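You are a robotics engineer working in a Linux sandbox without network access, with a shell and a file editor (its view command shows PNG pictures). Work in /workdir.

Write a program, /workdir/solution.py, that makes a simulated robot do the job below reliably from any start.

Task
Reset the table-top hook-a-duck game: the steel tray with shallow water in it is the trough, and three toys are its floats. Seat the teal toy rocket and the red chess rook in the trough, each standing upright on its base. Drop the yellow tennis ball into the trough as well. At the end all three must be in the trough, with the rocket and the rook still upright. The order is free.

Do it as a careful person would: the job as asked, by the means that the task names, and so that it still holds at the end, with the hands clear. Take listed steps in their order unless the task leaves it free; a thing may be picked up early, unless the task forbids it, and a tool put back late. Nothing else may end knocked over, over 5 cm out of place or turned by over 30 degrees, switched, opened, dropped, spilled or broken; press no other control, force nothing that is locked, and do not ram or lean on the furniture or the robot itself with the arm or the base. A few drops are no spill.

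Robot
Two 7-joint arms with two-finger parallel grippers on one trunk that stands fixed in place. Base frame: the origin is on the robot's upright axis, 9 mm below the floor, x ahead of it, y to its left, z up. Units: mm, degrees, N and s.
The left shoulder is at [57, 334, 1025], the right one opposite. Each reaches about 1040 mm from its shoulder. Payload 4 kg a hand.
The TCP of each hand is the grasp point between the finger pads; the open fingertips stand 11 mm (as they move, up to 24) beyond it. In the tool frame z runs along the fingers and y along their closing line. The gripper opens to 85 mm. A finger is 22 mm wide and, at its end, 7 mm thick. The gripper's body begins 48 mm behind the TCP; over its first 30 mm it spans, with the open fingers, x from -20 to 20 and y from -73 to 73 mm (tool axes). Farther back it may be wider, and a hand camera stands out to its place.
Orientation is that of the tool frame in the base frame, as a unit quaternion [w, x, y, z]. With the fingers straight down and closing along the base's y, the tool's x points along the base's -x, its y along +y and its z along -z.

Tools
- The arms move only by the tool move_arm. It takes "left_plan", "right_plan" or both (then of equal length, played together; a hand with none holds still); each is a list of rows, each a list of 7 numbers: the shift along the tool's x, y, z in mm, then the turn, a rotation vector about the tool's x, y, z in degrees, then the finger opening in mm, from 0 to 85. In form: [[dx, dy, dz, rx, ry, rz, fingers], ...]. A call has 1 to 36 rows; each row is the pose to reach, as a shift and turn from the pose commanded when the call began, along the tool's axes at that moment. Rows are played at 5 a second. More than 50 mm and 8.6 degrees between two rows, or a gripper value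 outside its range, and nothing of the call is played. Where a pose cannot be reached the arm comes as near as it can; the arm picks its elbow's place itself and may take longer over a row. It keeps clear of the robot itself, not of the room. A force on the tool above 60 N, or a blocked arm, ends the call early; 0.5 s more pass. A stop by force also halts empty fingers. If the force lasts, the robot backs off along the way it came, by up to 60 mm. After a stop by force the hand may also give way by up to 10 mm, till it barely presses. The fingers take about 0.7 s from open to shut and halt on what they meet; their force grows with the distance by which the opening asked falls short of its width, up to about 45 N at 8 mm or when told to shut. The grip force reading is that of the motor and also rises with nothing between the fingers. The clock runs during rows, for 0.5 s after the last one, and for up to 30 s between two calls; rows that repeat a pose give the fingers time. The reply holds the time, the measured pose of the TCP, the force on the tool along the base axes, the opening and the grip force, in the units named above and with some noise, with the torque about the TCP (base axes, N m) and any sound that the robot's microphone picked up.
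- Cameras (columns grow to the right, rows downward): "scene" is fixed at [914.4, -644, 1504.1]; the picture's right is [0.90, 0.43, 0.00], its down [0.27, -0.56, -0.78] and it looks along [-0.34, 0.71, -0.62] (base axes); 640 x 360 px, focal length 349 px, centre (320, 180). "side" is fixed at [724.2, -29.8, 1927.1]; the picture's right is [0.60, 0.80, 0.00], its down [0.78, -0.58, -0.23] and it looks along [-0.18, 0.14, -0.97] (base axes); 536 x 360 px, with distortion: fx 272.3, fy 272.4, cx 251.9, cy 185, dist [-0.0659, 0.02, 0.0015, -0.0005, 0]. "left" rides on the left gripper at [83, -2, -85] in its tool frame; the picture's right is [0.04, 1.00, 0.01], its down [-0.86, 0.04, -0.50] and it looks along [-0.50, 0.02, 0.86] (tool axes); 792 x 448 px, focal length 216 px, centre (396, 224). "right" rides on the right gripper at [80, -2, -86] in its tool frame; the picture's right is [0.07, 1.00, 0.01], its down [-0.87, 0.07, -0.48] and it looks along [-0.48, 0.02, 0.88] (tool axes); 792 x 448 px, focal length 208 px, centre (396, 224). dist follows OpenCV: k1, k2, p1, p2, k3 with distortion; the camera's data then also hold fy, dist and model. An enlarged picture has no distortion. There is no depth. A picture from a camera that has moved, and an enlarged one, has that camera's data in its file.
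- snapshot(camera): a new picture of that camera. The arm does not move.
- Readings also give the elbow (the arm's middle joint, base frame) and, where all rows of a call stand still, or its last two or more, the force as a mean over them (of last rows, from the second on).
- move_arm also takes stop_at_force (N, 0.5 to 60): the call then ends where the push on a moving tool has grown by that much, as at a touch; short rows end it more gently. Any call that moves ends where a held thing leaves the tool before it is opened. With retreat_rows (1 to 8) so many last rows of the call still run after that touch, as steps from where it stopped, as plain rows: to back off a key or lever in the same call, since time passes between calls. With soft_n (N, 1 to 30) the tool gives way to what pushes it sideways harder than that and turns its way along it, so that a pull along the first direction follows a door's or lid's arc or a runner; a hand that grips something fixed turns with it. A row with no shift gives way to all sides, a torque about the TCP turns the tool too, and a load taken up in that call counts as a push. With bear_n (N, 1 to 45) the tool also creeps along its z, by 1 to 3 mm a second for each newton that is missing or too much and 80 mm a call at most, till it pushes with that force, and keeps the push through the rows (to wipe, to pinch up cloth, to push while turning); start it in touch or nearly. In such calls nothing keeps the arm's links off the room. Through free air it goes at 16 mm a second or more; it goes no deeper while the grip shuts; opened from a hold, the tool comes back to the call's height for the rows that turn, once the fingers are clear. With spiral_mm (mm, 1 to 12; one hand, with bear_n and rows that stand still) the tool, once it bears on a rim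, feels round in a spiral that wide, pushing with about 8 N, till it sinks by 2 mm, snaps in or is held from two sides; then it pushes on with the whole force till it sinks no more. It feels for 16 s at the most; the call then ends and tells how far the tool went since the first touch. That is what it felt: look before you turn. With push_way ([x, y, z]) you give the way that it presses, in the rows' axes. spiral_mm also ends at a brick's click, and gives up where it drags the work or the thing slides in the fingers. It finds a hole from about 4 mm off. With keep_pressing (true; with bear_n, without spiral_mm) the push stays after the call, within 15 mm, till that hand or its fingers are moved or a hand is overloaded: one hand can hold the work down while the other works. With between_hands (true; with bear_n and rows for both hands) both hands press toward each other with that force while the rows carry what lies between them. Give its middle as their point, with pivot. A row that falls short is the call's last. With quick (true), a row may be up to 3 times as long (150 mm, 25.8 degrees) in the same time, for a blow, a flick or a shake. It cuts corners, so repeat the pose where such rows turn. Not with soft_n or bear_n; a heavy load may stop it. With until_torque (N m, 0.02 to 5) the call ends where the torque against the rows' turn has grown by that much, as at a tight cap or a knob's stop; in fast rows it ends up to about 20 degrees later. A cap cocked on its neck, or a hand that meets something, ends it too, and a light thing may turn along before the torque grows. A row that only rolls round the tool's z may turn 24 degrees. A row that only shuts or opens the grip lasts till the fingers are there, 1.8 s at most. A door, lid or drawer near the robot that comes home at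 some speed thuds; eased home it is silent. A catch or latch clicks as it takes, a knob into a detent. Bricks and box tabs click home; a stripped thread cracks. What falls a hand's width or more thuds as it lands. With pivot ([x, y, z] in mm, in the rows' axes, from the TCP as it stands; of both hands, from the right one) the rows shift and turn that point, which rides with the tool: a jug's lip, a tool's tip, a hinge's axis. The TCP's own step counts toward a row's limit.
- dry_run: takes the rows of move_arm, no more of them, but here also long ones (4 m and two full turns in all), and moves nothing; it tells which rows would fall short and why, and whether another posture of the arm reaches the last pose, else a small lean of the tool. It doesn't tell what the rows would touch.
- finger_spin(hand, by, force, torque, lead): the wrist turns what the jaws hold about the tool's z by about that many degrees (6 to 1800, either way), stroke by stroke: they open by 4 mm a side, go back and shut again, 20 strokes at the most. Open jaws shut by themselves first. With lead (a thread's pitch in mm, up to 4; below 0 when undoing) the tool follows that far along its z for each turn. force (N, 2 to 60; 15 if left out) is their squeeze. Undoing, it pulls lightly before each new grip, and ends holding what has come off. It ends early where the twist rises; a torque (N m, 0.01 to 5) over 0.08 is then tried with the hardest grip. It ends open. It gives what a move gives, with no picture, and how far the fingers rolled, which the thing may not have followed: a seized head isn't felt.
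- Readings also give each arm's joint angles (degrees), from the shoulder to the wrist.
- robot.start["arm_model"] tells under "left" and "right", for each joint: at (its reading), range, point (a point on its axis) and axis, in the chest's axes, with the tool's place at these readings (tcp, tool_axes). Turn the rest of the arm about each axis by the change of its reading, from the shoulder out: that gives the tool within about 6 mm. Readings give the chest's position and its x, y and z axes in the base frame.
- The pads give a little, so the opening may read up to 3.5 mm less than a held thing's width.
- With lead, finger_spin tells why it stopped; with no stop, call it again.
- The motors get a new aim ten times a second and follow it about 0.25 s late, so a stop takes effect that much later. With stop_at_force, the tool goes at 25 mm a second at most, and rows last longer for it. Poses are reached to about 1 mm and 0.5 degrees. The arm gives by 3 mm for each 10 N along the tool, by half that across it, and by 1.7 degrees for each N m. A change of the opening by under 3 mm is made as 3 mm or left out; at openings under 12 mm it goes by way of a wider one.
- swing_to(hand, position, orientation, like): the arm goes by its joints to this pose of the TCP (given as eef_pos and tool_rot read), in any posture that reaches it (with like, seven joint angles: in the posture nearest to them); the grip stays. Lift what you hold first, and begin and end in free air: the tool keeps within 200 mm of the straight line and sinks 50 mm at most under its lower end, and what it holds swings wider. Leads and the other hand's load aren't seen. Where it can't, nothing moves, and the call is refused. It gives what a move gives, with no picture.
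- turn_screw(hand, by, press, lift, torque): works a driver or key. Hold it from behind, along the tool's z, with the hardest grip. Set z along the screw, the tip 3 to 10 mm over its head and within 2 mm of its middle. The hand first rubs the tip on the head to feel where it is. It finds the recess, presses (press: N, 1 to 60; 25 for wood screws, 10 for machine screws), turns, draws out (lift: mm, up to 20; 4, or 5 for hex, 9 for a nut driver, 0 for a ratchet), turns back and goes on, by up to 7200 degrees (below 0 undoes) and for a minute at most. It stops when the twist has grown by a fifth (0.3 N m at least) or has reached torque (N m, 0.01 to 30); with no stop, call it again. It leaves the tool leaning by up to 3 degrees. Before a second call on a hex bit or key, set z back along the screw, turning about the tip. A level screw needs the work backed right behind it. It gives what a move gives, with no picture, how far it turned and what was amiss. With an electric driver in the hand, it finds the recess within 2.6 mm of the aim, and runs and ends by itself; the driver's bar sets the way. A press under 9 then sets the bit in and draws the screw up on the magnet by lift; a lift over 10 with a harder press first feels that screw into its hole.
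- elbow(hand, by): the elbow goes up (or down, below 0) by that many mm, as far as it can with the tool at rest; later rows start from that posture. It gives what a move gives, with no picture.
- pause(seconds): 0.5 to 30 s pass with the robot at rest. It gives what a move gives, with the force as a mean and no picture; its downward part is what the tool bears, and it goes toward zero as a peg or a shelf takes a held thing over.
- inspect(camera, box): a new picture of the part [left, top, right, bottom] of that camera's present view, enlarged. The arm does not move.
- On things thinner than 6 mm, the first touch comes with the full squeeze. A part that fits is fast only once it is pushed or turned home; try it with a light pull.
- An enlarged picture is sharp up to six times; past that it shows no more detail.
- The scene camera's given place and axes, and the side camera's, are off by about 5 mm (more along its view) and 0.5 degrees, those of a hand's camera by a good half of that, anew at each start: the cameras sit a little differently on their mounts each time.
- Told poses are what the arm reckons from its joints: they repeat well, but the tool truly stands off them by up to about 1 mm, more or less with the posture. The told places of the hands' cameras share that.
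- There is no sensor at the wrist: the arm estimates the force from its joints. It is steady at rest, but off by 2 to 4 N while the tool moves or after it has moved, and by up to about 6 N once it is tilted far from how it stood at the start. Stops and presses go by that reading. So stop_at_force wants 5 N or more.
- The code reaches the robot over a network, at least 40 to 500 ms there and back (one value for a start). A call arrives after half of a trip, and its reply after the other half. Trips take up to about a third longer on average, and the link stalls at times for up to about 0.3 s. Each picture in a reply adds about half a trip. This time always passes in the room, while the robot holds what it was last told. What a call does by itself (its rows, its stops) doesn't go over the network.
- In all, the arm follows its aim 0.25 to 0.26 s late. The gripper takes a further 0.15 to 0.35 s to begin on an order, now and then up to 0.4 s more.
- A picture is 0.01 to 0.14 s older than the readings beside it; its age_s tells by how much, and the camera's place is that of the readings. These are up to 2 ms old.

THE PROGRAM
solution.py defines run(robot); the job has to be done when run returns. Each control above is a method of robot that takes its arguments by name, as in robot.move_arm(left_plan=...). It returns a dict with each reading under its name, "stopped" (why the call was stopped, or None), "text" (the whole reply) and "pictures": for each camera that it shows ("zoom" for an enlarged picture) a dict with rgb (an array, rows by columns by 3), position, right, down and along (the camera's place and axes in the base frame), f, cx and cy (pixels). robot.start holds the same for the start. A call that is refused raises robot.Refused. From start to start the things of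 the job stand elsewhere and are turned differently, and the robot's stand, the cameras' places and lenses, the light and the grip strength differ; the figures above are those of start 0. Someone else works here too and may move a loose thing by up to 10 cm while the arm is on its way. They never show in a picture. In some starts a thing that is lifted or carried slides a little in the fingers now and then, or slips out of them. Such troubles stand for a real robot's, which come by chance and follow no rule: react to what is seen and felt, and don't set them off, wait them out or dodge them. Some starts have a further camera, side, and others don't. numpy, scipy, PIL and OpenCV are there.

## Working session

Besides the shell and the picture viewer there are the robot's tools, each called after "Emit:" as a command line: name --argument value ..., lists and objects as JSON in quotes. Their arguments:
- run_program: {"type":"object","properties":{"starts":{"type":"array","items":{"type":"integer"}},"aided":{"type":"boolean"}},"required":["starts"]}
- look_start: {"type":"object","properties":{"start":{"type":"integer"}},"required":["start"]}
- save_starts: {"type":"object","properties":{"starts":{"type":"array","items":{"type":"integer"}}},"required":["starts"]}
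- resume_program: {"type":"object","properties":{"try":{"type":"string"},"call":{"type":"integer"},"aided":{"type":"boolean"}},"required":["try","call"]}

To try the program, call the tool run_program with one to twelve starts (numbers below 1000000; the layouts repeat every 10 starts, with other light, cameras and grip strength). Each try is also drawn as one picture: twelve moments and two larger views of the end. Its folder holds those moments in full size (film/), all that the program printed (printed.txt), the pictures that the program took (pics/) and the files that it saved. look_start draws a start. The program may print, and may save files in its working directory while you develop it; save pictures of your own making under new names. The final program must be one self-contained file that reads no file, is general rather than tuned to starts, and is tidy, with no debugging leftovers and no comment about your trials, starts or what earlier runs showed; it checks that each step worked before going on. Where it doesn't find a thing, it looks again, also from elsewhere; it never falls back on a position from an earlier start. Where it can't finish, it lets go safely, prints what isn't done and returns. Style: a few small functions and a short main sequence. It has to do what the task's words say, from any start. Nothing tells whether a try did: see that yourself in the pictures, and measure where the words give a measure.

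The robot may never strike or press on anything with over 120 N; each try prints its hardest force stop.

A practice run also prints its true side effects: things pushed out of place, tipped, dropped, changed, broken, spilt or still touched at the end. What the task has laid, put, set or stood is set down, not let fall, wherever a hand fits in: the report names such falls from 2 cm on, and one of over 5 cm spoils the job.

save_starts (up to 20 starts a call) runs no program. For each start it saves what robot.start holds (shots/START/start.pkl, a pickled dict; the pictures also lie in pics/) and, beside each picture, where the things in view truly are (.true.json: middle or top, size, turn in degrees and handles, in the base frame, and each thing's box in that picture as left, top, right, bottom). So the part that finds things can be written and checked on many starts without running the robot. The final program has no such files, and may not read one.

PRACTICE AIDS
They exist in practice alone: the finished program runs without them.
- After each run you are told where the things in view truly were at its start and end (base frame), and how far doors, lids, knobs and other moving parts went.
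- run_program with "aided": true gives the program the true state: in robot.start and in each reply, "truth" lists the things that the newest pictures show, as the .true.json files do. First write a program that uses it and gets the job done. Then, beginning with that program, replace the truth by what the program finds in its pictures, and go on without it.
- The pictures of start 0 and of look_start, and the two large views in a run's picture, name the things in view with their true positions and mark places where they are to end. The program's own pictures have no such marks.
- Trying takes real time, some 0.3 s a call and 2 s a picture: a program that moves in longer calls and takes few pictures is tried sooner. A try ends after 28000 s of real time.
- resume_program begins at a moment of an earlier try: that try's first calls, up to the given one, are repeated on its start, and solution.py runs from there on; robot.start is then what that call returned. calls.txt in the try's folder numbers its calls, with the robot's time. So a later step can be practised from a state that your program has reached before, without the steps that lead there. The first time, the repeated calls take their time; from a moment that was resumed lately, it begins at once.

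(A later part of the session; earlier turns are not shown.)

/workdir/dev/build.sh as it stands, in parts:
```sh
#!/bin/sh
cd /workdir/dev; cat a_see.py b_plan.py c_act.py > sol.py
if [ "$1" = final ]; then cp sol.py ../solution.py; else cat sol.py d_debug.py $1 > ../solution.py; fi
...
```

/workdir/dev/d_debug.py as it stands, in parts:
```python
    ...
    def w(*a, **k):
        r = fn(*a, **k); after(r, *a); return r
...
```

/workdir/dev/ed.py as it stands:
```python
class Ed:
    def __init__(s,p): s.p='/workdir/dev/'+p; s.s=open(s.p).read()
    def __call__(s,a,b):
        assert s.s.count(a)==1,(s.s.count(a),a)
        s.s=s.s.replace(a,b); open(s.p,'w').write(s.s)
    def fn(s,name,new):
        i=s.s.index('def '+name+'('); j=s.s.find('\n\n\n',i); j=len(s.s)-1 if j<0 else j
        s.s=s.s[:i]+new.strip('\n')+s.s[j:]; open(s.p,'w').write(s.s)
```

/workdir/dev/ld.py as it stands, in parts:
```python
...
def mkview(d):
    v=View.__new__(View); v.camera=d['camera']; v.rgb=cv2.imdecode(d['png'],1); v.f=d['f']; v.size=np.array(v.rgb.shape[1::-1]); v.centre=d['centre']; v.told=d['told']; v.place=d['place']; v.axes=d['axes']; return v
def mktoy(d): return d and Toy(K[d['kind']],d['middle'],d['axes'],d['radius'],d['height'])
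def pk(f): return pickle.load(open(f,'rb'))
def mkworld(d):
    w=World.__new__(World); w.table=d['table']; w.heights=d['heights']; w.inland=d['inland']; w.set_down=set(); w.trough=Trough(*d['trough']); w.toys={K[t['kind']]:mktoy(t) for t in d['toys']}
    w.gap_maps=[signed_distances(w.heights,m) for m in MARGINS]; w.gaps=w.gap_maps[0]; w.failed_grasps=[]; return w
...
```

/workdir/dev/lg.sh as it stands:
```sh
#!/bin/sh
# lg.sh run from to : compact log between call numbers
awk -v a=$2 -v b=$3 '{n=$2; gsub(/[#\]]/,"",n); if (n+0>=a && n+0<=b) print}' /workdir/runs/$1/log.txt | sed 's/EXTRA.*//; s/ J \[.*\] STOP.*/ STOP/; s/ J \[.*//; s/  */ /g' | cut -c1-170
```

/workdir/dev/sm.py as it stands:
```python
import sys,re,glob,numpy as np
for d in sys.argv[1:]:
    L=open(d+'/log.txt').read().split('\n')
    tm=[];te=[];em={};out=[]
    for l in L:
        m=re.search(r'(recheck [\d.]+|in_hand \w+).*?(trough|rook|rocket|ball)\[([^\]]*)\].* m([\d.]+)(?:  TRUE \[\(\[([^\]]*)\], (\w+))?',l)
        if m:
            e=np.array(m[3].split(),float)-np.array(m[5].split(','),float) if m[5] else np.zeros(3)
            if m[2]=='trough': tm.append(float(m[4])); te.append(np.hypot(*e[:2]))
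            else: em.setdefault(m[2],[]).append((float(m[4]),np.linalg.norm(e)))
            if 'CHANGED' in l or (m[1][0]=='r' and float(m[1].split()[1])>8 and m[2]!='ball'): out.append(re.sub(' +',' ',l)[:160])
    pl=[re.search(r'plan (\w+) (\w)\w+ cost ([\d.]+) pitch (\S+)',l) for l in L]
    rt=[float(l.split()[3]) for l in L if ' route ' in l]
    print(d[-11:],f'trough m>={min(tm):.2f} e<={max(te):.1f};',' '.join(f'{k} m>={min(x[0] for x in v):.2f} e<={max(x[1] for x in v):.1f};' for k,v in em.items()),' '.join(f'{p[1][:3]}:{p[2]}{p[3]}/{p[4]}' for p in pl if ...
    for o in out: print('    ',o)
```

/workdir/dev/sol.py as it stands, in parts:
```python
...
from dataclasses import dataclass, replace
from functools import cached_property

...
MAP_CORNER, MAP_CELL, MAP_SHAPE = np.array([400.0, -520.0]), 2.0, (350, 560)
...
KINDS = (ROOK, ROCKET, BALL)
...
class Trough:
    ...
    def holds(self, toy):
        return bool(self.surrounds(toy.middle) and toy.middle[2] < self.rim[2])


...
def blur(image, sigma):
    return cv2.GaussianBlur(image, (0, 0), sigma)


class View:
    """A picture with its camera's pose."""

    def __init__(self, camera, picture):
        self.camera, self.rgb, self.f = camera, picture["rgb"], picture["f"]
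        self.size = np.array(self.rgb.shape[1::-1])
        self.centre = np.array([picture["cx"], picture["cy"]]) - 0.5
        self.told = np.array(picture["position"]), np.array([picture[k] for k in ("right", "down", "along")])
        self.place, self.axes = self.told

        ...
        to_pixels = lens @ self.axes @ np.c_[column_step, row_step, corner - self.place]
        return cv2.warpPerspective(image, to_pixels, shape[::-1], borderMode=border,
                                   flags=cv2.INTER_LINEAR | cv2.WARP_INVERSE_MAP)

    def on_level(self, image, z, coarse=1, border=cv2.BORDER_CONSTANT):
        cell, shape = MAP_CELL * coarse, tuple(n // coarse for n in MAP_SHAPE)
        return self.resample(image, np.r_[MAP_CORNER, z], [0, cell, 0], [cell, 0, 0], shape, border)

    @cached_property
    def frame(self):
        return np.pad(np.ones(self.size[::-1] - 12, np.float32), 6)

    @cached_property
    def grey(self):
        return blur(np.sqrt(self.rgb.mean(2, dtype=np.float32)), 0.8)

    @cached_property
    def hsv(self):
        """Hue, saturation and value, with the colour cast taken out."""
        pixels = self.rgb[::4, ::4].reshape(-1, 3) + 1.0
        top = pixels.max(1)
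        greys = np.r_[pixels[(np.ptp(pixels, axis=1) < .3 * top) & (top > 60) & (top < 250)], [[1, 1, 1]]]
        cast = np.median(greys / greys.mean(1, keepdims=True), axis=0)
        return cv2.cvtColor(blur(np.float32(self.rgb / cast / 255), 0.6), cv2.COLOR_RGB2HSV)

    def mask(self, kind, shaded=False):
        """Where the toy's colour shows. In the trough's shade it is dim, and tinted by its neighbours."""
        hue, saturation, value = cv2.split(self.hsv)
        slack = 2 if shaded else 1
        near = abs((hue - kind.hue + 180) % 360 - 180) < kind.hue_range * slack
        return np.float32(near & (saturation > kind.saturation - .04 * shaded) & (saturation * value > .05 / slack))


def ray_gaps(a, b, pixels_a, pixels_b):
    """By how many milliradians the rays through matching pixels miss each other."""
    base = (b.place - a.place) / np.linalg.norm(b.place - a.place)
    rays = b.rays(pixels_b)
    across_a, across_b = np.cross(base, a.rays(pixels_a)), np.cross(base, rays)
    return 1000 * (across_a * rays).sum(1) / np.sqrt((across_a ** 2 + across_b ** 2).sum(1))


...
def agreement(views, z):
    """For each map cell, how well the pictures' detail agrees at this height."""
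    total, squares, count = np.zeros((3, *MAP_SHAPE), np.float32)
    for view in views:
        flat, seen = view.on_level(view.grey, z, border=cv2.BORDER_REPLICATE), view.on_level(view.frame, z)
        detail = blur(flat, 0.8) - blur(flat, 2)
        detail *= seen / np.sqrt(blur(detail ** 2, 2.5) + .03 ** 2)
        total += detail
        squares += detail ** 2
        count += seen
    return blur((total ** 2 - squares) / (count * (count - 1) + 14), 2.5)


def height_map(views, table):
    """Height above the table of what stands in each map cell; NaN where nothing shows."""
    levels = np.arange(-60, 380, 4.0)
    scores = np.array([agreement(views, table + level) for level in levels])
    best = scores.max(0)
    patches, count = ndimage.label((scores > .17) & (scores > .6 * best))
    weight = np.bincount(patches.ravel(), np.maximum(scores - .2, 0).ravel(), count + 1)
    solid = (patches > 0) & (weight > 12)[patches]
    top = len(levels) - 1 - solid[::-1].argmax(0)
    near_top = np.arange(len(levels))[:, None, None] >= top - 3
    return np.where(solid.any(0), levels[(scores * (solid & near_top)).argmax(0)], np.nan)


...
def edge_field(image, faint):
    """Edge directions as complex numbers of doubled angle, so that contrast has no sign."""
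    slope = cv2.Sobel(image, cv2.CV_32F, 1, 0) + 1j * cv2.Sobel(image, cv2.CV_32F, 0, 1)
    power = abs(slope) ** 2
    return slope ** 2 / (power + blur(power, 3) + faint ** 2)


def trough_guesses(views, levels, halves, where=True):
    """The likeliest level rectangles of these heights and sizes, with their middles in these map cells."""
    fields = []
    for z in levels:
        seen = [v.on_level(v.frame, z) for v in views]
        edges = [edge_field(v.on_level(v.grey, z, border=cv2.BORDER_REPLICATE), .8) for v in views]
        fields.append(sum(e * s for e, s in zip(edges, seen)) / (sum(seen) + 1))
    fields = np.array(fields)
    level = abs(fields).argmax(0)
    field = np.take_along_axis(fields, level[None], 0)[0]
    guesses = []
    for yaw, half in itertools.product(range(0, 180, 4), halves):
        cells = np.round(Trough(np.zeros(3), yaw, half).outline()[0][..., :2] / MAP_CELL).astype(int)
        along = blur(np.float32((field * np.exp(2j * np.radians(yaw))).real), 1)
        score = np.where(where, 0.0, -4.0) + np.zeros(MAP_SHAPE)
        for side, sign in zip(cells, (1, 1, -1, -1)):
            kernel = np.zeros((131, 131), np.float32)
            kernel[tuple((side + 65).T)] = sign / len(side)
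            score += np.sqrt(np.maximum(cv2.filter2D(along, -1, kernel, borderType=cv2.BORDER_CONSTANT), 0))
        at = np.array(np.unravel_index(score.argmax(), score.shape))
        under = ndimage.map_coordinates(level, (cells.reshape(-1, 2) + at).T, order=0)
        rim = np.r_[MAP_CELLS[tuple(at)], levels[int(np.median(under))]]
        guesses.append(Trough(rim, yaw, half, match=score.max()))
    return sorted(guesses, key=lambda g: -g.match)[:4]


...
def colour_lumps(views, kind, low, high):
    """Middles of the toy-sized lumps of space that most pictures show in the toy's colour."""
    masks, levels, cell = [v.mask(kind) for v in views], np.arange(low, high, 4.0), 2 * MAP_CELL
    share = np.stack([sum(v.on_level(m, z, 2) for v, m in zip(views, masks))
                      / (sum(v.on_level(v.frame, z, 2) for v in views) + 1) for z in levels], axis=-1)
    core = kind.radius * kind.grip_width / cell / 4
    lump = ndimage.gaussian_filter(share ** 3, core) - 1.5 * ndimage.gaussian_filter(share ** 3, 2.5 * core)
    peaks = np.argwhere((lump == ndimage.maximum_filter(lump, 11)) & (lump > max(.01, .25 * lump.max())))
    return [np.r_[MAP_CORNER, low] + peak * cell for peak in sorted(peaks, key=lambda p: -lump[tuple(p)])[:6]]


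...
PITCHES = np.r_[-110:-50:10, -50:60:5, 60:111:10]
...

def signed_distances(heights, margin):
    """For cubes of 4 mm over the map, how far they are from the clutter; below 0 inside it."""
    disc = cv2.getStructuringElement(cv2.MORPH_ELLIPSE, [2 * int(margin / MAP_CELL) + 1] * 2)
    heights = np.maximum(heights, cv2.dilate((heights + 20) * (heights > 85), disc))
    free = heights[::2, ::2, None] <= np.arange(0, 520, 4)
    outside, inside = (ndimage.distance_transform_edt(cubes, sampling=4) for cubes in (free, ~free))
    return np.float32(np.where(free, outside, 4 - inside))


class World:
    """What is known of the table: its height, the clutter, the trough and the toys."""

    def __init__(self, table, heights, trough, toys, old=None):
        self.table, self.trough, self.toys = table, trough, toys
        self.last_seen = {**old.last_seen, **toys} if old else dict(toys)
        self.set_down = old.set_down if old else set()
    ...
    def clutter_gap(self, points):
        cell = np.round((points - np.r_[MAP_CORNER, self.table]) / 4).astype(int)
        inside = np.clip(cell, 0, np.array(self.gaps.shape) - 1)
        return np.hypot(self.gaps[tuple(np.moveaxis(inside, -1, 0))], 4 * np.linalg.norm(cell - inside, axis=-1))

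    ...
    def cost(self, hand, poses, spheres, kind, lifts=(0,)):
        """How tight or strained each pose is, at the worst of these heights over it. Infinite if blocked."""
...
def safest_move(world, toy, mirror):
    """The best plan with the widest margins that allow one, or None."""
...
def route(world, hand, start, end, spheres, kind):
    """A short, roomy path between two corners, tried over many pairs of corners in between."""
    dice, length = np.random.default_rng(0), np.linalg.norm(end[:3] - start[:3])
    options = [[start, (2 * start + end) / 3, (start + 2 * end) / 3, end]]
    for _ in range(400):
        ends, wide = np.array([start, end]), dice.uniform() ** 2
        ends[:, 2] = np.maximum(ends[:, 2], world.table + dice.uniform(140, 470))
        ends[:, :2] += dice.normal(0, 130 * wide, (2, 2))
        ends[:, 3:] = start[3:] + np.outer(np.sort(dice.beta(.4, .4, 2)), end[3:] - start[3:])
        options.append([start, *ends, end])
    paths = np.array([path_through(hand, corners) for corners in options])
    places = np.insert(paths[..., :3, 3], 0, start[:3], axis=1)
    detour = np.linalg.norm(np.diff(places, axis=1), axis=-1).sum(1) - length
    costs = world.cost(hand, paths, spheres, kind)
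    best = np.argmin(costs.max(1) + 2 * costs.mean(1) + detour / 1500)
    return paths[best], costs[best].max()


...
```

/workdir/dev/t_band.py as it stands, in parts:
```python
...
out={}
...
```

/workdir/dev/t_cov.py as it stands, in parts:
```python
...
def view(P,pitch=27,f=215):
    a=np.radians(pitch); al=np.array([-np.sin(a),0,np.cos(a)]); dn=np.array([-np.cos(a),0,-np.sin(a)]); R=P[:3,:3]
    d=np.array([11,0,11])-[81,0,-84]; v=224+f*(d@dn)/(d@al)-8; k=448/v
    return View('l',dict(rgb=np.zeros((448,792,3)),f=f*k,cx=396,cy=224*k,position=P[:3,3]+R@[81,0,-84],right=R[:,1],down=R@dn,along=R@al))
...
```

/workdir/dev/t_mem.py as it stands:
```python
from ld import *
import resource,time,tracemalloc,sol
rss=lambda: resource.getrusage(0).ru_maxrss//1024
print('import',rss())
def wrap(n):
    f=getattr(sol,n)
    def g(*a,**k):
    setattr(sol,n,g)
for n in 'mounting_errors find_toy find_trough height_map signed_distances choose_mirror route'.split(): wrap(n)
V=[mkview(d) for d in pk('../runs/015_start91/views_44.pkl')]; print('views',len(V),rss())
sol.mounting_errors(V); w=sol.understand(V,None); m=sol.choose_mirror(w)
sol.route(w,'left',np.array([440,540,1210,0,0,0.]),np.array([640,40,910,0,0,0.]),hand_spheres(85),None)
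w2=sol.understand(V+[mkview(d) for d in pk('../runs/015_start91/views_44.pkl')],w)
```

Emit:
run_program --starts '[86,90,91,92,93,94,95,96,97,98,99]' --aided true

```text
start 86: the program did not end by itself; ended at 192 s after 112 calls; force stops 0; side effects: none; picture: runs/015_start86/film.png
truly, at the start (base frame, mm): toy rocket middle [754.0, 390.0, 766.0], turned 21.0 degrees; wash tank top [756.0, 225.0, 722.0], turned 16.0 degrees; chess rook middle [742.0, -107.0, 747.0], turned 155.0 degrees; tennis ball middle [886.0, -107.0, 758.0], turned 97.0 degrees; steel wash tank middle [756.0, 225.0, 754.0], turned 106.0 degrees; craft vinyl roll middle [625.0, -59.0, 872.0], turned 166.0 degrees; lid middle [725.0, 26.0, 861.0], turned 28.0 degrees; sweet bag middle [481.0, 557.0, 684.0], turned -91.0 degrees; smoothie bottle middle [725.0, 26.0, 792.0], turned 28.0 degrees; packing list middle [675.0, -270.0, 720.0], its own corners [[516.0, -168.0, 720.0], [526.0, -386.0, 720.0], [834.0, -371.0, 720.0], [824.0, -153.0, 719.0]], 100% lying open
truly, at the end (base frame, mm): toy rocket middle [754.0, 390.0, 766.0], turned 21.0 degrees; wash tank top [756.0, 225.0, 722.0], turned 16.0 degrees; chess rook middle [793.0, -87.0, 747.0], turned 146.0 degrees; tennis ball middle [886.0, -107.0, 758.0], turned 97.0 degrees; steel wash tank middle [756.0, 225.0, 754.0], turned 106.0 degrees
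truly, parts that move: filament printer print key slides from 0 (shut) to 2 (open) mm: -0 at the start, -0 to -0 on the way, -0 at the end; filament printer power switch turns from -7 (shut) to 7 (open) degrees: -7 at the start, -7 to -7 on the way, -7 at the end
Picking the rook up: the rook isn't between the fingers
Moving the rook: the rook isn't near where it was

start 90: the program did not end by itself; ended at 71 s after 44 calls; force stops 0; side effects: none; picture: runs/015_start90/film.png
truly, at the start (base frame, mm): toy rocket middle [857.0, 151.0, 789.0], turned 121.0 degrees; wash tank top [707.0, 9.0, 745.0], turned -97.0 degrees; chess rook middle [656.0, -111.0, 770.0], turned -53.0 degrees; tennis ball middle [897.0, -168.0, 779.0], turned 71.0 degrees; steel wash tank middle [707.0, 9.0, 777.0], turned -7.0 degrees; biscuit box middle [671.0, -316.0, 818.0], turned 71.0 degrees; spray primer can middle [773.0, 276.0, 827.0], turned -142.0 degrees; packing list middle [682.0, -297.0, 742.0], its own corners [[546.0, -185.0, 742.0], [532.0, -389.0, 743.0], [819.0, -409.0, 743.0], [833.0, -205.0, 742.0]], 100% lying open
truly, at the end (base frame, mm): toy rocket middle [857.0, 151.0, 789.0], turned 121.0 degrees; wash tank top [707.0, 9.0, 745.0], turned -97.0 degrees; chess rook middle [656.0, -111.0, 770.0], turned -53.0 degrees; tennis ball middle [897.0, -168.0, 779.0], turned 71.0 degrees; steel wash tank middle [707.0, 9.0, 777.0], turned -7.0 degrees

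start 91: the program ran to its end; ended at 306 s after 187 calls; force stops 0; side effects: none; picture: runs/015_start91/film.png
truly, at the start (base frame, mm): toy rocket middle [639.0, 258.0, 709.0], turned -87.0 degrees; wash tank top [683.0, 53.0, 669.0], turned 17.0 degrees; chess rook middle [571.0, -70.0, 692.0], turned -100.0 degrees; tennis ball middle [873.0, -159.0, 702.0], turned -144.0 degrees; steel wash tank middle [683.0, 53.0, 698.0], turned 107.0 degrees; packing list middle [658.0, -272.0, 667.0], its own corners [[526.0, -162.0, 667.0], [510.0, -360.0, 667.0], [790.0, -382.0, 667.0], [806.0, -184.0, 667.0]], 100% lying open; washing-up liquid middle [810.0, 280.0, 768.0], turned 169.0 degrees
truly, at the end (base frame, mm): toy rocket middle [672.0, 10.0, 713.0], turned -81.0 degrees; wash tank top [683.0, 53.0, 669.0], turned 17.0 degrees; chess rook middle [716.0, 34.0, 696.0], turned -6.0 degrees; tennis ball middle [679.0, 80.0, 702.0], turned -84.0 degrees; steel wash tank middle [683.0, 53.0, 698.0], turned 107.0 degrees
truly, parts that move: filament printer print key slides from 0 (shut) to 2 (open) mm: -0 at the start, -0 to -0 on the way, -0 at the end; filament printer power switch turns from -7 (shut) to 7 (open) degrees: -7 at the start, -7 to -7 on the way, -7 at the end; filament printer head slides from 0 (shut) to 142 (open) mm: 0 at the start, 0 to 0 on the way, 0 at the end; filament printer bed slides from -28 (shut) to 28 (open) mm: -0 at the start, -0 to -0 on the way, -0 at the end; photo printer output flap turns from 0 (shut) to 90 (open) degrees: 0 at the start, 0 to 0 on the way, 0 at the end; filament printer gantry slides from -113 (shut) to 18 (open) mm: -0.5 at the start, -0.5 to -0.5 on the way, -0.5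 at the end; photo printer power key slides from 0 (shut) to 2 (open) mm: -0 at the start, -0 to -0 on the way, -0 at the end; photo printer print key slides from 0 (shut) to 2 (open) mm: -0 at the start, -0 to -0 on the way, -0 at the end
Picking the rook up: the rook isn't between the fingers
Done: all three toys are in the trough.

start 92: the program ran to its end; ended at 308 s after 165 calls; force stops 0; side effects: none; picture: runs/015_start92/film.png
truly, at the start (base frame, mm): toy rocket middle [547.0, 415.0, 777.0], turned -163.0 degrees; wash tank top [733.0, 229.0, 733.0], turned 102.0 degrees; chess rook middle [567.0, 118.0, 758.0], turned 175.0 degrees; tennis ball middle [913.0, 31.0, 766.0], turned 138.0 degrees; steel wash tank middle [733.0, 229.0, 765.0], turned -168.0 degrees; craft vinyl roll middle [752.0, 439.0, 886.0], turned 16.0 degrees
truly, at the end (base frame, mm): toy rocket middle [760.0, 262.0, 782.0], turned -131.0 degrees; wash tank top [734.0, 229.0, 733.0], turned 102.0 degrees; chess rook middle [768.0, 210.0, 763.0], turned -122.0 degrees; tennis ball middle [707.0, 224.0, 766.0], turned -171.0 degrees; steel wash tank middle [734.0, 229.0, 765.0], turned -168.0 degrees
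truly, parts that move: photo printer power key slides from 0 (shut) to 2 (open) mm: -0 at the start, -0 to -0 on the way, -0 at the end; photo printer print key slides from 0 (shut) to 2 (open) mm: -0 at the start, -0 to -0 on the way, -0 at the end; filament printer power switch turns from -7 (shut) to 7 (open) degrees: -7 at the start, -7 to -7 on the way, -7 at the end; filament printer print key slides from 0 (shut) to 2 (open) mm: -0 at the start, -0 to -0 on the way, -0 at the end; filament printer head slides from 0 (shut) to 144 (open) mm: 0 at the start, 0 to 0 on the way, 0 at the end
Done: all three toys are in the trough.

start 93: the program ran to its end; ended at 245 s after 167 calls; force stops 0; side effects: none; picture: runs/015_start93/film.png
truly, at the start (base frame, mm): toy rocket middle [532.0, 96.0, 783.0], turned 120.0 degrees; wash tank top [615.0, 282.0, 739.0], turned 116.0 degrees; chess rook middle [676.0, -36.0, 764.0], turned -45.0 degrees; tennis ball middle [859.0, -90.0, 770.0], turned -9.0 degrees; steel wash tank middle [615.0, 282.0, 771.0], turned -154.0 degrees; craft vinyl roll middle [585.0, -198.0, 890.0], turned 92.0 degrees; craft vinyl roll middle [701.0, -210.0, 890.0], turned 170.0 degrees; sweet bag middle [531.0, 521.0, 700.0], turned -85.0 degrees; packing list middle [642.0, -239.0, 736.0], its own corners [[504.0, -141.0, 736.0], [503.0, -336.0, 736.0], [779.0, -337.0, 736.0], [780.0, -142.0, 736.0]], 100% lying open
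truly, at the end (base frame, mm): toy rocket middle [591.0, 247.0, 787.0], turned 143.0 degrees; wash tank top [615.0, 282.0, 739.0], turned 115.0 degrees; chess rook middle [580.0, 296.0, 768.0], turned 169.0 degrees; tennis ball middle [637.0, 293.0, 771.0], turned 167.0 degrees; steel wash tank middle [615.0, 282.0, 771.0], turned -155.0 degrees
truly, parts that move: filament printer power switch turns from -7 (shut) to 7 (open) degrees: -7 at the start, -7 to -7 on the way, -7 at the end; filament printer print key slides from 0 (shut) to 2 (open) mm: -0 at the start, -0 to -0 on the way, -0 at the end; photo printer output flap turns from 0 (shut) to 90 (open) degrees: 0 at the start, 0 to 0 on the way, 0 at the end; photo printer power key slides from 0 (shut) to 2 (open) mm: -0 at the start, -0 to -0 on the way, -0 at the end; photo printer print key slides from 0 (shut) to 2 (open) mm: -0 at the start, -0 to -0 on the way, -0 at the end
Putting the rook down: the rook didn't come to rest where it should
Done: all three toys are in the trough.

start 94: the program ran to its end; ended at 229 s after 163 calls; force stops 0; side effects: none; picture: runs/015_start94/film.png
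truly, at the start (base frame, mm): toy rocket middle [770.0, 274.0, 791.0], turned -82.0 degrees; wash tank top [626.0, 178.0, 746.0], turned -10.0 degrees; chess rook middle [702.0, -64.0, 771.0], turned -179.0 degrees; tennis ball middle [917.0, -153.0, 782.0], turned -89.0 degrees; steel wash tank middle [626.0, 178.0, 778.0], turned 80.0 degrees; biscuit box middle [730.0, -289.0, 819.0], turned -108.0 degrees
truly, at the end (base frame, mm): toy rocket middle [598.0, 147.0, 795.0], turned -81.0 degrees; wash tank top [626.0, 178.0, 746.0], turned -10.0 degrees; chess rook middle [650.0, 135.0, 776.0], turned -151.0 degrees; tennis ball middle [632.0, 205.0, 782.0], turned -44.0 degrees; steel wash tank middle [626.0, 178.0, 778.0], turned 80.0 degrees
truly, parts that move: filament printer power switch turns from -7 (shut) to 7 (open) degrees: -7 at the start, -7 to -7 on the way, -7 at the end; filament printer print key slides from 0 (shut) to 2 (open) mm: -0 at the start, -0 to -0 on the way, -0 at the end; photo printer output flap turns from 0 (shut) to 90 (open) degrees: 0 at the start, 0 to 0 on the way, 0 at the end
Done: all three toys are in the trough.

start 95: the program ran to its end; ended at 232 s after 165 calls; force stops 0; side effects: none; picture: runs/015_start95/film.png
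truly, at the start (base frame, mm): toy rocket middle [631.0, 375.0, 787.0], turned 34.0 degrees; wash tank top [679.0, 133.0, 742.0], turned -151.0 degrees; chess rook middle [546.0, -80.0, 767.0], turned -135.0 degrees; tennis ball middle [901.0, -72.0, 777.0], turned 86.0 degrees; steel wash tank middle [679.0, 133.0, 774.0], turned -61.0 degrees; spray primer can middle [617.0, -181.0, 826.0], turned -153.0 degrees; lid middle [757.0, -180.0, 871.0], turned 155.0 degrees; jar of beetroot middle [757.0, -180.0, 807.0], turned 155.0 degrees; packing list middle [677.0, -235.0, 739.0], its own corners [[521.0, -132.0, 739.0], [528.0, -347.0, 739.0], [833.0, -337.0, 739.0], [826.0, -122.0, 739.0]], 100% lying open
truly, at the end (base frame, mm): toy rocket middle [639.0, 149.0, 791.0], turned 33.0 degrees; wash tank top [679.0, 133.0, 742.0], turned -151.0 degrees; chess rook middle [687.0, 177.0, 772.0], turned 21.0 degrees; tennis ball middle [695.0, 108.0, 777.0], turned 63.0 degrees; steel wash tank middle [679.0, 133.0, 774.0], turned -61.0 degrees
truly, parts that move: photo printer power key slides from 0 (shut) to 2 (open) mm: -0 at the start, -0 to -0 on the way, -0 at the end; photo printer print key slides from 0 (shut) to 2 (open) mm: -0 at the start, -0 to -0 on the way, -0 at the end; filament printer power switch turns from -7 (shut) to 7 (open) degrees: -7 at the start, -7 to -7 on the way, -7 at the end; photo printer output flap turns from 0 (shut) to 90 (open) degrees: 0 at the start, 0 to 0 on the way, 0 at the end; filament printer print key slides from 0 (shut) to 2 (open) mm: -0 at the start, -0 to -0 on the way, -0 at the end
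Done: all three toys are in the trough.

start 96: the program ran to its end; ended at 386 s after 217 calls; force stops 0; side effects: none; picture: runs/015_start96/film.png
truly, at the start (base frame, mm): toy rocket middle [754.0, 390.0, 766.0], turned 21.0 degrees; wash tank top [756.0, 225.0, 722.0], turned 16.0 degrees; chess rook middle [742.0, -107.0, 747.0], turned 155.0 degrees; tennis ball middle [886.0, -107.0, 758.0], turned 97.0 degrees; steel wash tank middle [756.0, 225.0, 754.0], turned 106.0 degrees; craft vinyl roll middle [625.0, -59.0, 872.0], turned 166.0 degrees; lid middle [725.0, 26.0, 861.0], turned 28.0 degrees; sweet bag middle [481.0, 557.0, 684.0], turned -91.0 degrees; smoothie bottle middle [725.0, 26.0, 792.0], turned 28.0 degrees; packing list middle [675.0, -270.0, 720.0], its own corners [[516.0, -168.0, 720.0], [526.0, -386.0, 720.0], [834.0, -371.0, 720.0], [824.0, -153.0, 719.0]], 100% lying open
truly, at the end (base frame, mm): toy rocket middle [725.0, 251.0, 770.0], turned 20.0 degrees; wash tank top [757.0, 225.0, 722.0], turned 16.0 degrees; chess rook middle [776.0, 269.0, 751.0], turned 115.0 degrees; tennis ball middle [769.0, 195.0, 758.0], turned 29.0 degrees; steel wash tank middle [757.0, 225.0, 754.0], turned 106.0 degrees
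truly, parts that move: filament printer print key slides from 0 (shut) to 2 (open) mm: -0 at the start, -0 to -0 on the way, -0 at the end; filament printer power switch turns from -7 (shut) to 7 (open) degrees: -7 at the start, -7 to -7 on the way, -7 at the end; photo printer power key slides from 0 (shut) to 2 (open) mm: -0 at the start, -0 to -0 on the way, -0 at the end; photo printer output flap turns from 0 (shut) to 90 (open) degrees: 0 at the start, 0 to 0 on the way, 0 at the end; photo printer print key slides from 0 (shut) to 2 (open) mm: -0 at the start, -0 to -0 on the way, -0 at the end
Picking the rook up: the rook isn't between the fingers
Done: all three toys are in the trough.

start 97: the program did not end by itself; ended at 72 s after 44 calls; force stops 0; side effects: none; picture: runs/015_start97/film.png
truly, at the start (base frame, mm): toy rocket middle [857.0, 342.0, 852.0], turned 125.0 degrees; wash tank top [798.0, 172.0, 804.0], turned 114.0 degrees; chess rook middle [806.0, -36.0, 831.0], turned -132.0 degrees; tennis ball middle [904.0, -166.0, 840.0], turned 105.0 degrees; steel wash tank middle [798.0, 172.0, 839.0], turned -156.0 degrees; resin bottle middle [614.0, -39.0, 847.0], turned 178.0 degrees; spray primer can middle [739.0, -218.0, 895.0], turned 57.0 degrees; packing list middle [663.0, -297.0, 801.0], its own corners [[515.0, -170.0, 801.0], [495.0, -394.0, 801.0], [811.0, -424.0, 801.0], [832.0, -200.0, 800.0]], 100% lying open
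truly, at the end (base frame, mm): toy rocket middle [857.0, 342.0, 852.0], turned 125.0 degrees; wash tank top [798.0, 172.0, 804.0], turned 114.0 degrees; chess rook middle [806.0, -36.0, 831.0], turned -132.0 degrees; tennis ball middle [904.0, -166.0, 840.0], turned 105.0 degrees; steel wash tank middle [798.0, 172.0, 839.0], turned -156.0 degrees; headset cord middle [664.0, -594.0, 857.0]

start 98: the program ran to its end; ended at 429 s after 220 calls; force stops 0; side effects: none; picture: runs/015_start98/film.png
truly, at the start (base frame, mm): toy rocket middle [599.0, 319.0, 783.0], turned -88.0 degrees; wash tank top [642.0, 74.0, 739.0], turned 74.0 degrees; chess rook middle [645.0, -44.0, 764.0], turned 30.0 degrees; tennis ball middle [867.0, -100.0, 772.0], turned -70.0 degrees; steel wash tank middle [642.0, 74.0, 771.0], turned 164.0 degrees; craft vinyl roll middle [728.0, -269.0, 891.0], turned -129.0 degrees; packing list middle [666.0, -236.0, 737.0], its own corners [[523.0, -142.0, 737.0], [530.0, -340.0, 737.0], [809.0, -330.0, 740.0], [803.0, -133.0, 736.0]], 100% lying open
truly, at the end (base frame, mm): toy rocket middle [680.0, 88.0, 787.0], turned -109.0 degrees; wash tank top [642.0, 74.0, 739.0], turned 74.0 degrees; chess rook middle [664.0, 42.0, 768.0], turned -73.0 degrees; tennis ball middle [615.0, 84.0, 772.0], turned -64.0 degrees; steel wash tank middle [642.0, 74.0, 771.0], turned 164.0 degrees
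truly, parts that move: filament printer power switch turns from -7 (shut) to 7 (open) degrees: -7 at the start, -7 to -7 on the way, -7 at the end; filament printer print key slides from 0 (shut) to 2 (open) mm: -0 at the start, -0 to -0 on the way, -0 at the end; photo printer power key slides from 0 (shut) to 2 (open) mm: -0 at the start, -0 to -0 on the way, -0 at the end; photo printer print key slides from 0 (shut) to 2 (open) mm: -0 at the start, -0 to -0 on the way, -0 at the end; photo printer output flap turns from 0 (shut) to 90 (open) degrees: 0 at the start, 0 to 0 on the way, 0 at the end
Moving the rocket: the rocket isn't near where it was
Done: all three toys are in the trough.

start 99: the program ran to its end; ended at 295 s after 164 calls; force stops 0; side effects: none; picture: runs/015_start99/film.png
truly, at the start (base frame, mm): toy rocket middle [616.0, 215.0, 699.0], turned -5.0 degrees; wash tank top [635.0, 70.0, 660.0], turned -86.0 degrees; chess rook middle [665.0, -34.0, 682.0], turned 82.0 degrees; tennis ball middle [912.0, -64.0, 692.0], turned -56.0 degrees; steel wash tank middle [635.0, 70.0, 689.0], turned 4.0 degrees; packing list middle [707.0, -206.0, 658.0], its own corners [[569.0, -110.0, 658.0], [570.0, -304.0, 658.0], [845.0, -303.0, 658.0], [844.0, -109.0, 657.0]], 100% lying open; headset cord middle [736.0, -487.0, 712.0]
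truly, at the end (base frame, mm): toy rocket middle [672.0, 50.0, 703.0], turned -42.0 degrees; wash tank top [635.0, 70.0, 660.0], turned -86.0 degrees; chess rook middle [662.0, 97.0, 686.0], turned -107.0 degrees; tennis ball middle [609.0, 66.0, 692.0], turned -57.0 degrees; steel wash tank middle [635.0, 70.0, 689.0], turned 4.0 degrees
truly, parts that move: filament printer power switch turns from -7 (shut) to 7 (open) degrees: -7 at the start, -7 to -7 on the way, -7 at the end; filament printer print key slides from 0 (shut) to 2 (open) mm: -0 at the start, -0 to -0 on the way, -0 at the end; photo printer power key slides from 0 (shut) to 2 (open) mm: -0 at the start, -0 to -0 on the way, -0 at the end; photo printer print key slides from 0 (shut) to 2 (open) mm: -0 at the start, -0 to -0 on the way, -0 at the end
Done: all three toys are in the trough.
```

```bash
cd /workdir/dev && cp sol.py sol_old.py && python3 - <<'E'
from ed import Ed
e=Ed('a_see.py')
e("from functools import cached_property","from functools import cache, cached_property")
e('''class View:
''','''@cache
def inner_frame(width, height):
    return np.pad(np.ones((height - 12, width - 12), np.float32), 6)


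class View:
''')
e("""        self.size = np.array(self.rgb.shape[1::-1])
""","""        self.size = np.array(self.rgb.shape[1::-1])
        self.frame = inner_frame(*self.size)
""")
e("""    @cached_property
    def frame(self):
        return np.pad(np.ones(self.size[::-1] - 12, np.float32), 6)

""","")
i=e.s.index("    @cached_property\n    def hsv"); j=e.s.index("def ray_gaps")
e(e.s[i:j],'''    @cached_property
    def hsv(self):
        """Hue, saturation and value in 255ths, with the colour cast taken out."""
        pixels = self.rgb[::4, ::4].reshape(-1, 3) + 1.0
        top = pixels.max(1)
        greys = np.r_[pixels[(np.ptp(pixels, axis=1) < .3 * top) & (top > 60) & (top < 250)], [[1, 1, 1]]]
        cast = np.median(greys / greys.mean(1, keepdims=True), axis=0)
        hsv = cv2.cvtColor(blur(self.rgb / np.float32(255 * cast), 0.6), cv2.COLOR_RGB2HSV)
        return cv2.convertScaleAbs(hsv * np.float32([255 / 360, 255, 255]))

    def mask(self, kind, shaded=False):
        """Where the toy's colour shows. In the trough's shade it is dim, and tinted by its neighbours."""
        hue, saturation, value = cv2.split(self.hsv / np.float32(255))
        slack = 2 if shaded else 1
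        near = abs((360 * hue - kind.hue + 180) % 360 - 180) < kind.hue_range * slack
        return np.float32(near & (saturation > kind.saturation - .04 * shaded) & (saturation * value > .05 / slack))


''')
e('''"""For each map cell, how well the pictures' detail agrees at this height."""''','''"""For every second map cell, how well the pictures' detail agrees at this height."""''')
e("(count * (count - 1) + 14), 2.5)","(count * (count - 1) + 14), 2.5)[::2, ::2].copy()")
e("""    weight = np.bincount(patches.ravel(), np.maximum(scores - .2, 0).ravel(), count + 1)
    solid = (patches > 0) & (weight > 12)[patches]
""","""    weight = np.bincount(patches[scores > .2], scores[scores > .2] - .2, count + 1)
    solid = (patches > 0) & (weight > 3)[patches]
""")
e("""    return np.where(solid.any(0), levels[(scores * (solid & near_top)).argmax(0)], np.nan)""",
"""    heights = np.where(solid.any(0), levels[(scores * (solid & near_top)).argmax(0)], np.nan)
    return heights.repeat(2, 0).repeat(2, 1)""")
e("""        seen = [v.on_level(v.frame, z) for v in views]
        edges = [edge_field(v.on_level(v.grey, z, border=cv2.BORDER_REPLICATE), .8) for v in views]
        fields.append(sum(e * s for e, s in zip(edges, seen)) / (sum(seen) + 1))
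""","""        edges = sum(edge_field(v.on_level(v.grey, z, border=cv2.BORDER_REPLICATE), .8) * v.on_level(v.frame, z)
                    for v in views)
        fields.append(edges / (sum(v.on_level(v.frame, z) for v in views) + 1))
""")
e("""    masks, levels, cell = [v.mask(kind) for v in views], np.arange(low, high, 4.0), 2 * MAP_CELL
    share = np.stack([sum(v.on_level(m, z, 2) for v, m in zip(views, masks))
                      / (sum(v.on_level(v.frame, z, 2) for v in views) + 1) for z in levels], axis=-1)
""","""    cell = 2 * MAP_CELL

    def in_space(view, image):
        return np.dstack([view.on_level(image, z, 2) for z in np.arange(low, high, cell)])

    share = sum(in_space(v, v.mask(kind)) for v in views) / (sum(in_space(v, v.frame) for v in views) + 1)
""")
e=Ed('b_plan.py')
e.fn('signed_distances','''
def signed_distances(heights, margin):
    """For cubes of 4 mm over the map, how far they are from the clutter; below 0 inside it."""
    disc = cv2.getStructuringElement(cv2.MORPH_ELLIPSE, [2 * int(margin / MAP_CELL) + 1] * 2)
    heights = np.maximum(heights, cv2.dilate((heights + 20) * (heights > 85), disc))[::2, ::2]
    levels = np.arange(0, 520, 4, dtype=np.float32)
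    gaps = np.full((len(levels), *heights.shape), 999, np.float32)
    for i, level in enumerate(levels[levels < heights.max()]):
        solid = heights > level
        beside = np.float32(ndimage.distance_transform_edt(~solid, sampling=4) ** 2)
        for layer, above in zip(gaps[i:], levels):
            np.minimum(layer, np.sqrt(beside + above ** 2), out=layer)
        gaps[i, solid] = 4 - np.minimum(ndimage.distance_transform_edt(solid, sampling=4), heights - level)[solid]
    return np.moveaxis(np.float16(gaps), 0, -1)
''')
e("""        return np.hypot(self.gaps[tuple(np.moveaxis(inside, -1, 0))], 4 * np.linalg.norm(cell - inside, axis=-1))""",
"""        gaps = self.gaps[tuple(np.moveaxis(inside, -1, 0))]
        return np.copysign(np.hypot(gaps, 4 * np.linalg.norm(cell - inside, axis=-1)), gaps)""")
e("""    costs = world.cost(hand, paths, spheres, kind)
""","""    costs = np.concatenate([world.cost(hand, some, spheres, kind) for some in np.array_split(paths, 10)])
""")
e=Ed('ld.py')
e("v.centre=d['centre'];","v.centre=d['centre']; v.frame=inner_frame(*v.size);")
E
./build.sh; python3 t_mem.py
cat > t_W.py <<'E'
from ld import *
for n in sys.argv[1:]:
    d=pk(f'W/{n}.pkl'); w=mkworld(d); out=str(n)
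    for k in KINDS:
        for i in range(3):
            p=safest_move(w,w.toys[k],d['mirror'])
            if p is None: out+=' NONE'; break
            out+=f' | {k.name} {p.hand[0]} {p.cost:.1f}/{p.put_cost:.1f} p{PITCHES[p.grasp[0]]}{" cramped"*p.goal.cramped}{" bare"*(w.gaps is w.gap_maps[1])}'
            w.toys[k]=p.goal
            if w.trough.holds(p.goal): break
    print(out)
E
python3 t_W.py 8{0..9}; python3 - <<'E'
from ld import *
import sol_old
h=pk('W/86.pkl')['heights']; a=signed_distances(h,14); b=sol_old.signed_distances(h,14); print(abs(a-b)[b>0].max(), abs(a-b)[b>-9].max())
E
```

```text
import 96
views 20 131
mounting_errors cpu 13.0 peak rss 211 now 155
find_toy cpu 2.8 peak rss 232 now 175
find_trough cpu 11.9 peak rss 251 now 214
find_toy cpu 13.4 peak rss 251 now 219
find_toy cpu 14.1 peak rss 251 now 219
find_toy cpu 1.4 peak rss 251 now 219
height_map cpu 12.2 peak rss 290 now 229
signed_distances cpu 0.5 peak rss 290 now 234
signed_distances cpu 0.5 peak rss 290 now 246
choose_mirror cpu 8.5 peak rss 290 now 246
route cpu 0.5 peak rss 290 now 247
find_toy cpu 25.0 peak rss 378 now 379
find_toy cpu 26.3 peak rss 378 now 379
find_toy cpu 2.7 peak rss 378 now 379
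height_map cpu 23.9 peak rss 414 now 368
signed_distances cpu 0.6 peak rss 414 now 368
signed_distances cpu 0.5 peak rss 414 now 368
80 | rook r 0.5/0.5 p20 | rocket l 0.2/0.0 p40 | ball r 0.3/0.3 p35
81 | rook l 0.5/0.5 p15 | rocket l 0.0/0.0 p5 | ball r 0.3/0.1 p30
82 | rook l 0.3/0.3 p15 | rocket l 0.0/0.0 p-15 | ball l 1.4/0.2 p45
83 | rook l 0.4/0.4 p-20 | rocket l 0.0/0.0 p0 | ball l 1.4/0.2 p45
84 | rook l 0.3/0.2 p20 | rocket l 0.0/0.0 p10 | ball r 0.5/0.0 p45
85 | rook l 0.3/0.3 p-20 | rocket l 0.0/0.0 p0 | ball l 0.9/0.0 p50
86 | rook r 1.5/0.1 p-15 | rook l 0.2/0.2 p-15 | rocket l 0.0/0.0 p5 | ball r 2.0/0.1 p35 | ball l 0.0/0.0 p-15
87 | rook l 0.4/0.2 p30 | rocket l 0.2/0.2 p30 | ball l 1.6/0.3 p60
88 | rook l 0.3/0.3 p15 | rocket l 0.0/0.0 p5 | ball r 0.3/0.3 p35
89 | rook l 0.6/0.6 p20 | rocket l 0.0/0.0 p0 | ball r 0.2/0.1 p40
0.24993896 31.53839
```

```bash
cd /workdir/dev && python3 sm.py ../runs/015_start9{1,2,3,4,5,6,8,9} | cut -c1-260; ./lg.sh 015_start93 48 85 | grep -vE ' route ' | cut -c1-150; echo; ./lg.sh 015_start98 80 140 | grep -E 'recheck|find|plan' | cut -c1-150;  ./lg.sh 015_start86 45 112 | grep -E 'recheck|find|plan' | cut -c1-150; ls ../runs/015_start98/find*
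```

```text
015_start91 trough m>=0.28 e<=1.3; rook m>=0.91 e<=2.6; rocket m>=0.83 e<=7.5; ball m>=0.96 e<=1.5; roo:l0.55/15 roo:l0.50/10 roc:l0.00/5 bal:r0.20/30 route<=0.01
     [130 #68] recheck 75.8 rook[ 609.1 -134.5 690.3] lean 0 head 0 d29 h51 m0.92 TRUE [([609.0, -135.0, 692.0], 0)]
     [163 #89] in_hand CHANGED [ 1.1 -0. 0.6] 0.0 rook[718.3 34.1 790.6] lean 0 head -109 d30 h52 m0.96 TRUE [([718.0, 33.0, 791.0], 1)]
015_start92 trough m>=0.34 e<=1.0; rook m>=0.92 e<=2.1; rocket m>=0.82 e<=4.2; ball m>=0.93 e<=3.6; roo:l0.32/15 roc:l0.05/10 bal:l1.80/40 bal:l2.08/40 route<=0.36
     [158 #68] in_hand CHANGED [2.3 0. 0.5] 0.0 rook[769.1 208.4 857.8] lean 0 head 40 d31 h56 m0.96 TRUE [([768.0, 208.0, 856.0], 0)]
     [210 #103] in_hand CHANGED [ 0.2 -0. 7.9] 0.0 rocket[761.2 260.1 874.2] lean 0 head 128 d55 h102 m0.91 TRUE [([761.0, 260.0, 873.0], 0)]
015_start93 trough m>=0.29 e<=1.2; rook m>=0.80 e<=10.6; rocket m>=0.94 e<=4.1; ball m>=0.94 e<=4.9; roo:l0.36/-20 roc:l0.00/0 bal:l1.80/-50 bal:l1.40/-50 route<=0.15
     [123 #64] in_hand CHANGED [ 3.5 -0. -9.1] 19.0 rook[585. 290.5 867.6] lean 19 head 132 d30 h57 m0.80 TRUE [([580.0, 296.0, 860.0], 0)]
015_start94 trough m>=0.35 e<=0.4; rook m>=0.89 e<=2.6; rocket m>=0.89 e<=2.3; ball m>=0.95 e<=2.4; roo:l0.23/20 roc:l0.01/10 bal:r0.57/35 route<=0.24
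015_start95 trough m>=0.34 e<=1.5; rook m>=0.90 e<=1.9; rocket m>=0.81 e<=3.2; ball m>=0.95 e<=2.5; roo:l0.26/-15 roc:l0.02/0 bal:r0.62/35 route<=0.15
015_start96 trough m>=0.32 e<=2.0; rook m>=0.92 e<=3.6; rocket m>=0.87 e<=3.7; ball m>=0.97 e<=3.7; roo:r1.71/-20 roo:r1.88/45 roo:r2.27/45 roo:r2.50/45 roc:l0.00/5 bal:r1.92/35 bal:r2.22/35 bal:l0.13/0 route<=1.10
     [132 #68] recheck 78.5 rook[776.1 -38.1 748.1] lean 0 head 0 d34 h53 m0.95 TRUE [([777.0, -37.0, 747.0], 0)]
015_start98 trough m>=0.32 e<=2.5; rook m>=0.90 e<=2.5; rocket m>=0.86 e<=4.5; ball m>=0.96 e<=3.6; roo:l0.55/20 roc:l0.02/-5 roc:l0.04/-5 bal:r0.30/35 route<=0.01
015_start99 trough m>=0.30 e<=2.9; rook m>=0.89 e<=2.3; rocket m>=0.86 e<=3.6; ball m>=0.92 e<=2.3; roo:l0.30/-20 roc:l0.04/0 bal:r2.34/40 bal:r2.64/40 route<=0.09
[103 #50] recheck 3.0 rook[676.1 -34.1 763.6] lean 0 head 0 d30 h57 m0.92 TRUE [([676.0, -36.0, 764.0], 0)]
[103 #51] mv left [678.8, -29.8, 880.3] w 48.4 F [-0.1, 0.0, 0.5]
[106 #52] mv left [675.5, -31.9, 874.6] w 48.4 F [0.3, 1.7, 2.3]
[107 #53] mv left [676.2, -31.9, 789.5] w 48.4 F [-0.5, 0.5, 0.9]
[112 #55] mv left [676.3, -31.7, 789.4] w 26.8 F [-0.6, 0.8, 1.3]
[114 #56] mv left [676.3, -31.7, 789.4] w 26.8 F [-0.7, 0.7, 1.3]
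[115 #57] mv left [676.5, -30.6, 884.5] w 26.8 F [-0.4, 0.5, -0.3]
[117 #57] put 0.13 [582.8 293.3 792.7] [ 15. 13.4 -48.2]
[117 #58] mv left [582.2, 293.7, 886.2] w 26.0 F [-0.4, 0.2, -0.4]
[123 #61] recheck 0.9 trough[614.2 281.1 803.3] yaw 25.5 [144.2 115.7] m0.31 TRUE [([615.0, 282.0, 771.0], 0)]
[123 #64] in_hand CHANGED [ 3.5 -0. -9.1] 19.0 rook[585. 290.5 867.6] lean 19 head 132 d30 h57 m0.80 TRUE [([580.0, 296.0, 860.0], 0)]
[123 #64] put 0.70 [582.4 292.6 785.8] [ 29.2 26. -48.2]
[123 #65] mv left [582.7, 292.3, 880.4] w 26.0 F [0.2, -0.1, 0.9]
[127 #66] mv left [583.2, 292.4, 851.0] w 26.0 F [1.9, -2.6, 3.0] STOP
[129 #67] mv left [583.1, 292.5, 875.0] w 26.0 F [0.0, -0.2, 0.3]
[130 #67] put 0.13 [582.5 292.5 792.7] [ 15. 13.4 -48.2]
[130 #68] mv left [581.7, 292.2, 887.3] w 25.6 F [0.6, -1.8, 1.7]
[133 #71] recheck 1.2 trough[614.1 281.8 803.3] yaw 25.2 [144.2 115.7] m0.32 TRUE [([615.0, 282.0, 771.0], 0)]
[133 #74] in_hand same rook[580.2 293.9 861.4] lean 0 head -54 d30 h57 m0.92 TRUE [([579.0, 295.0, 858.0], 1)]
[133 #74] put 0.12 [582.4 293.4 792.7] [ 15. 13.4 -48.2]
[133 #75] mv left [583.1, 293.8, 887.7] w 25.6 F [-1.8, -0.2, 0.1]
[136 #76] mv left [582.6, 293.0, 805.1] w 25.6 F [-0.1, -0.8, 2.2]
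[141 #77] mv left [582.2, 292.8, 797.5] w 25.6 F [-1.0, 0.5, 1.4] STOP
[143 #78] mv left [582.3, 292.8, 797.5] w 37.6 F [-0.9, 0.3, 1.0]
[145 #79] mv left [583.2, 293.3, 885.5] w 37.6 F [-0.1, 0.1, 0.4]
[146 #80] mv left [582.5, 292.9, 885.2] w 85.2 F [0.3, 1.1, 0.9]
[148 #83] recheck 0.3 trough[614.1 281.8 803.3] yaw 25.0 [144.2 115.7] m0.34 TRUE [([615.0, 282.0, 771.0], 0)]

[168 #80] recheck 1.0 rook[665. 42.9 767. ] lean 0 head -0 d30 h58 m0.92 TRUE [([664.0, 42.0, 768.0], 0)]
[168 #80] plan rocket left cost 0.02 pitch -5 yaw -120.0 goal [680.4 87.1 783.6] lean 0
[177 #89] find None
[257 #131] find rook[665.7 42.4 767. ] lean 1 head -151 d30 h58 m0.88
[257 #131] find rocket[599.4 320.2 780.8] lean 0 head 123 d47 h89 m0.90
[257 #131] find ball[868.3 -99.6 771.1] lean 0 head 0 d69 h69 m0.94
[257 #131] plan rocket left cost 0.04 pitch -5 yaw -120.0 goal [681.6 89.6 784. ] lean 0
[291 #136] recheck 2.2 rocket[599.4 321.7 779.4] lean 0 head 0 d51 h88 m0.86 TRUE [([599.0, 319.0, 783.0], 0)]
[73 #45] plan rook right cost 1.54 pitch -20 yaw -142.5 goal [610. 90. 748.9] lean 0
[73 #45] plan rook right cost 1.60 pitch 45 yaw 30.0 goal [778.3 273.7 751.9] lean 0
[112 #51] recheck 2.7 rook[ 743. -107.3 750.6] lean 0 head 0 d34 h56 m0.95 TRUE [([742.0, -107.0, 747.0], 0)]
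[124 #61] recheck 0.7 trough[757.1 225.6 789.4] yaw 105.5 [160.2 129.7] m0.37 TRUE [([756.0, 225.0, 754.0], 0)]
[124 #69] find None
[192 #112] find rook[793.6 -86.3 749.7] lean 1 head -3 d31 h54 m0.92
[192 #112] find rocket[754.3 390.6 767.2] lean 1 head -132 d56 h93 m0.91
[192 #112] find ball[ 885.5 -106.4 762. ] lean 0 head 0 d74 h74 m0.95
../runs/015_start98/find_131.pkl
../runs/015_start98/find_219.pkl
../runs/015_start98/find_89.pkl
```

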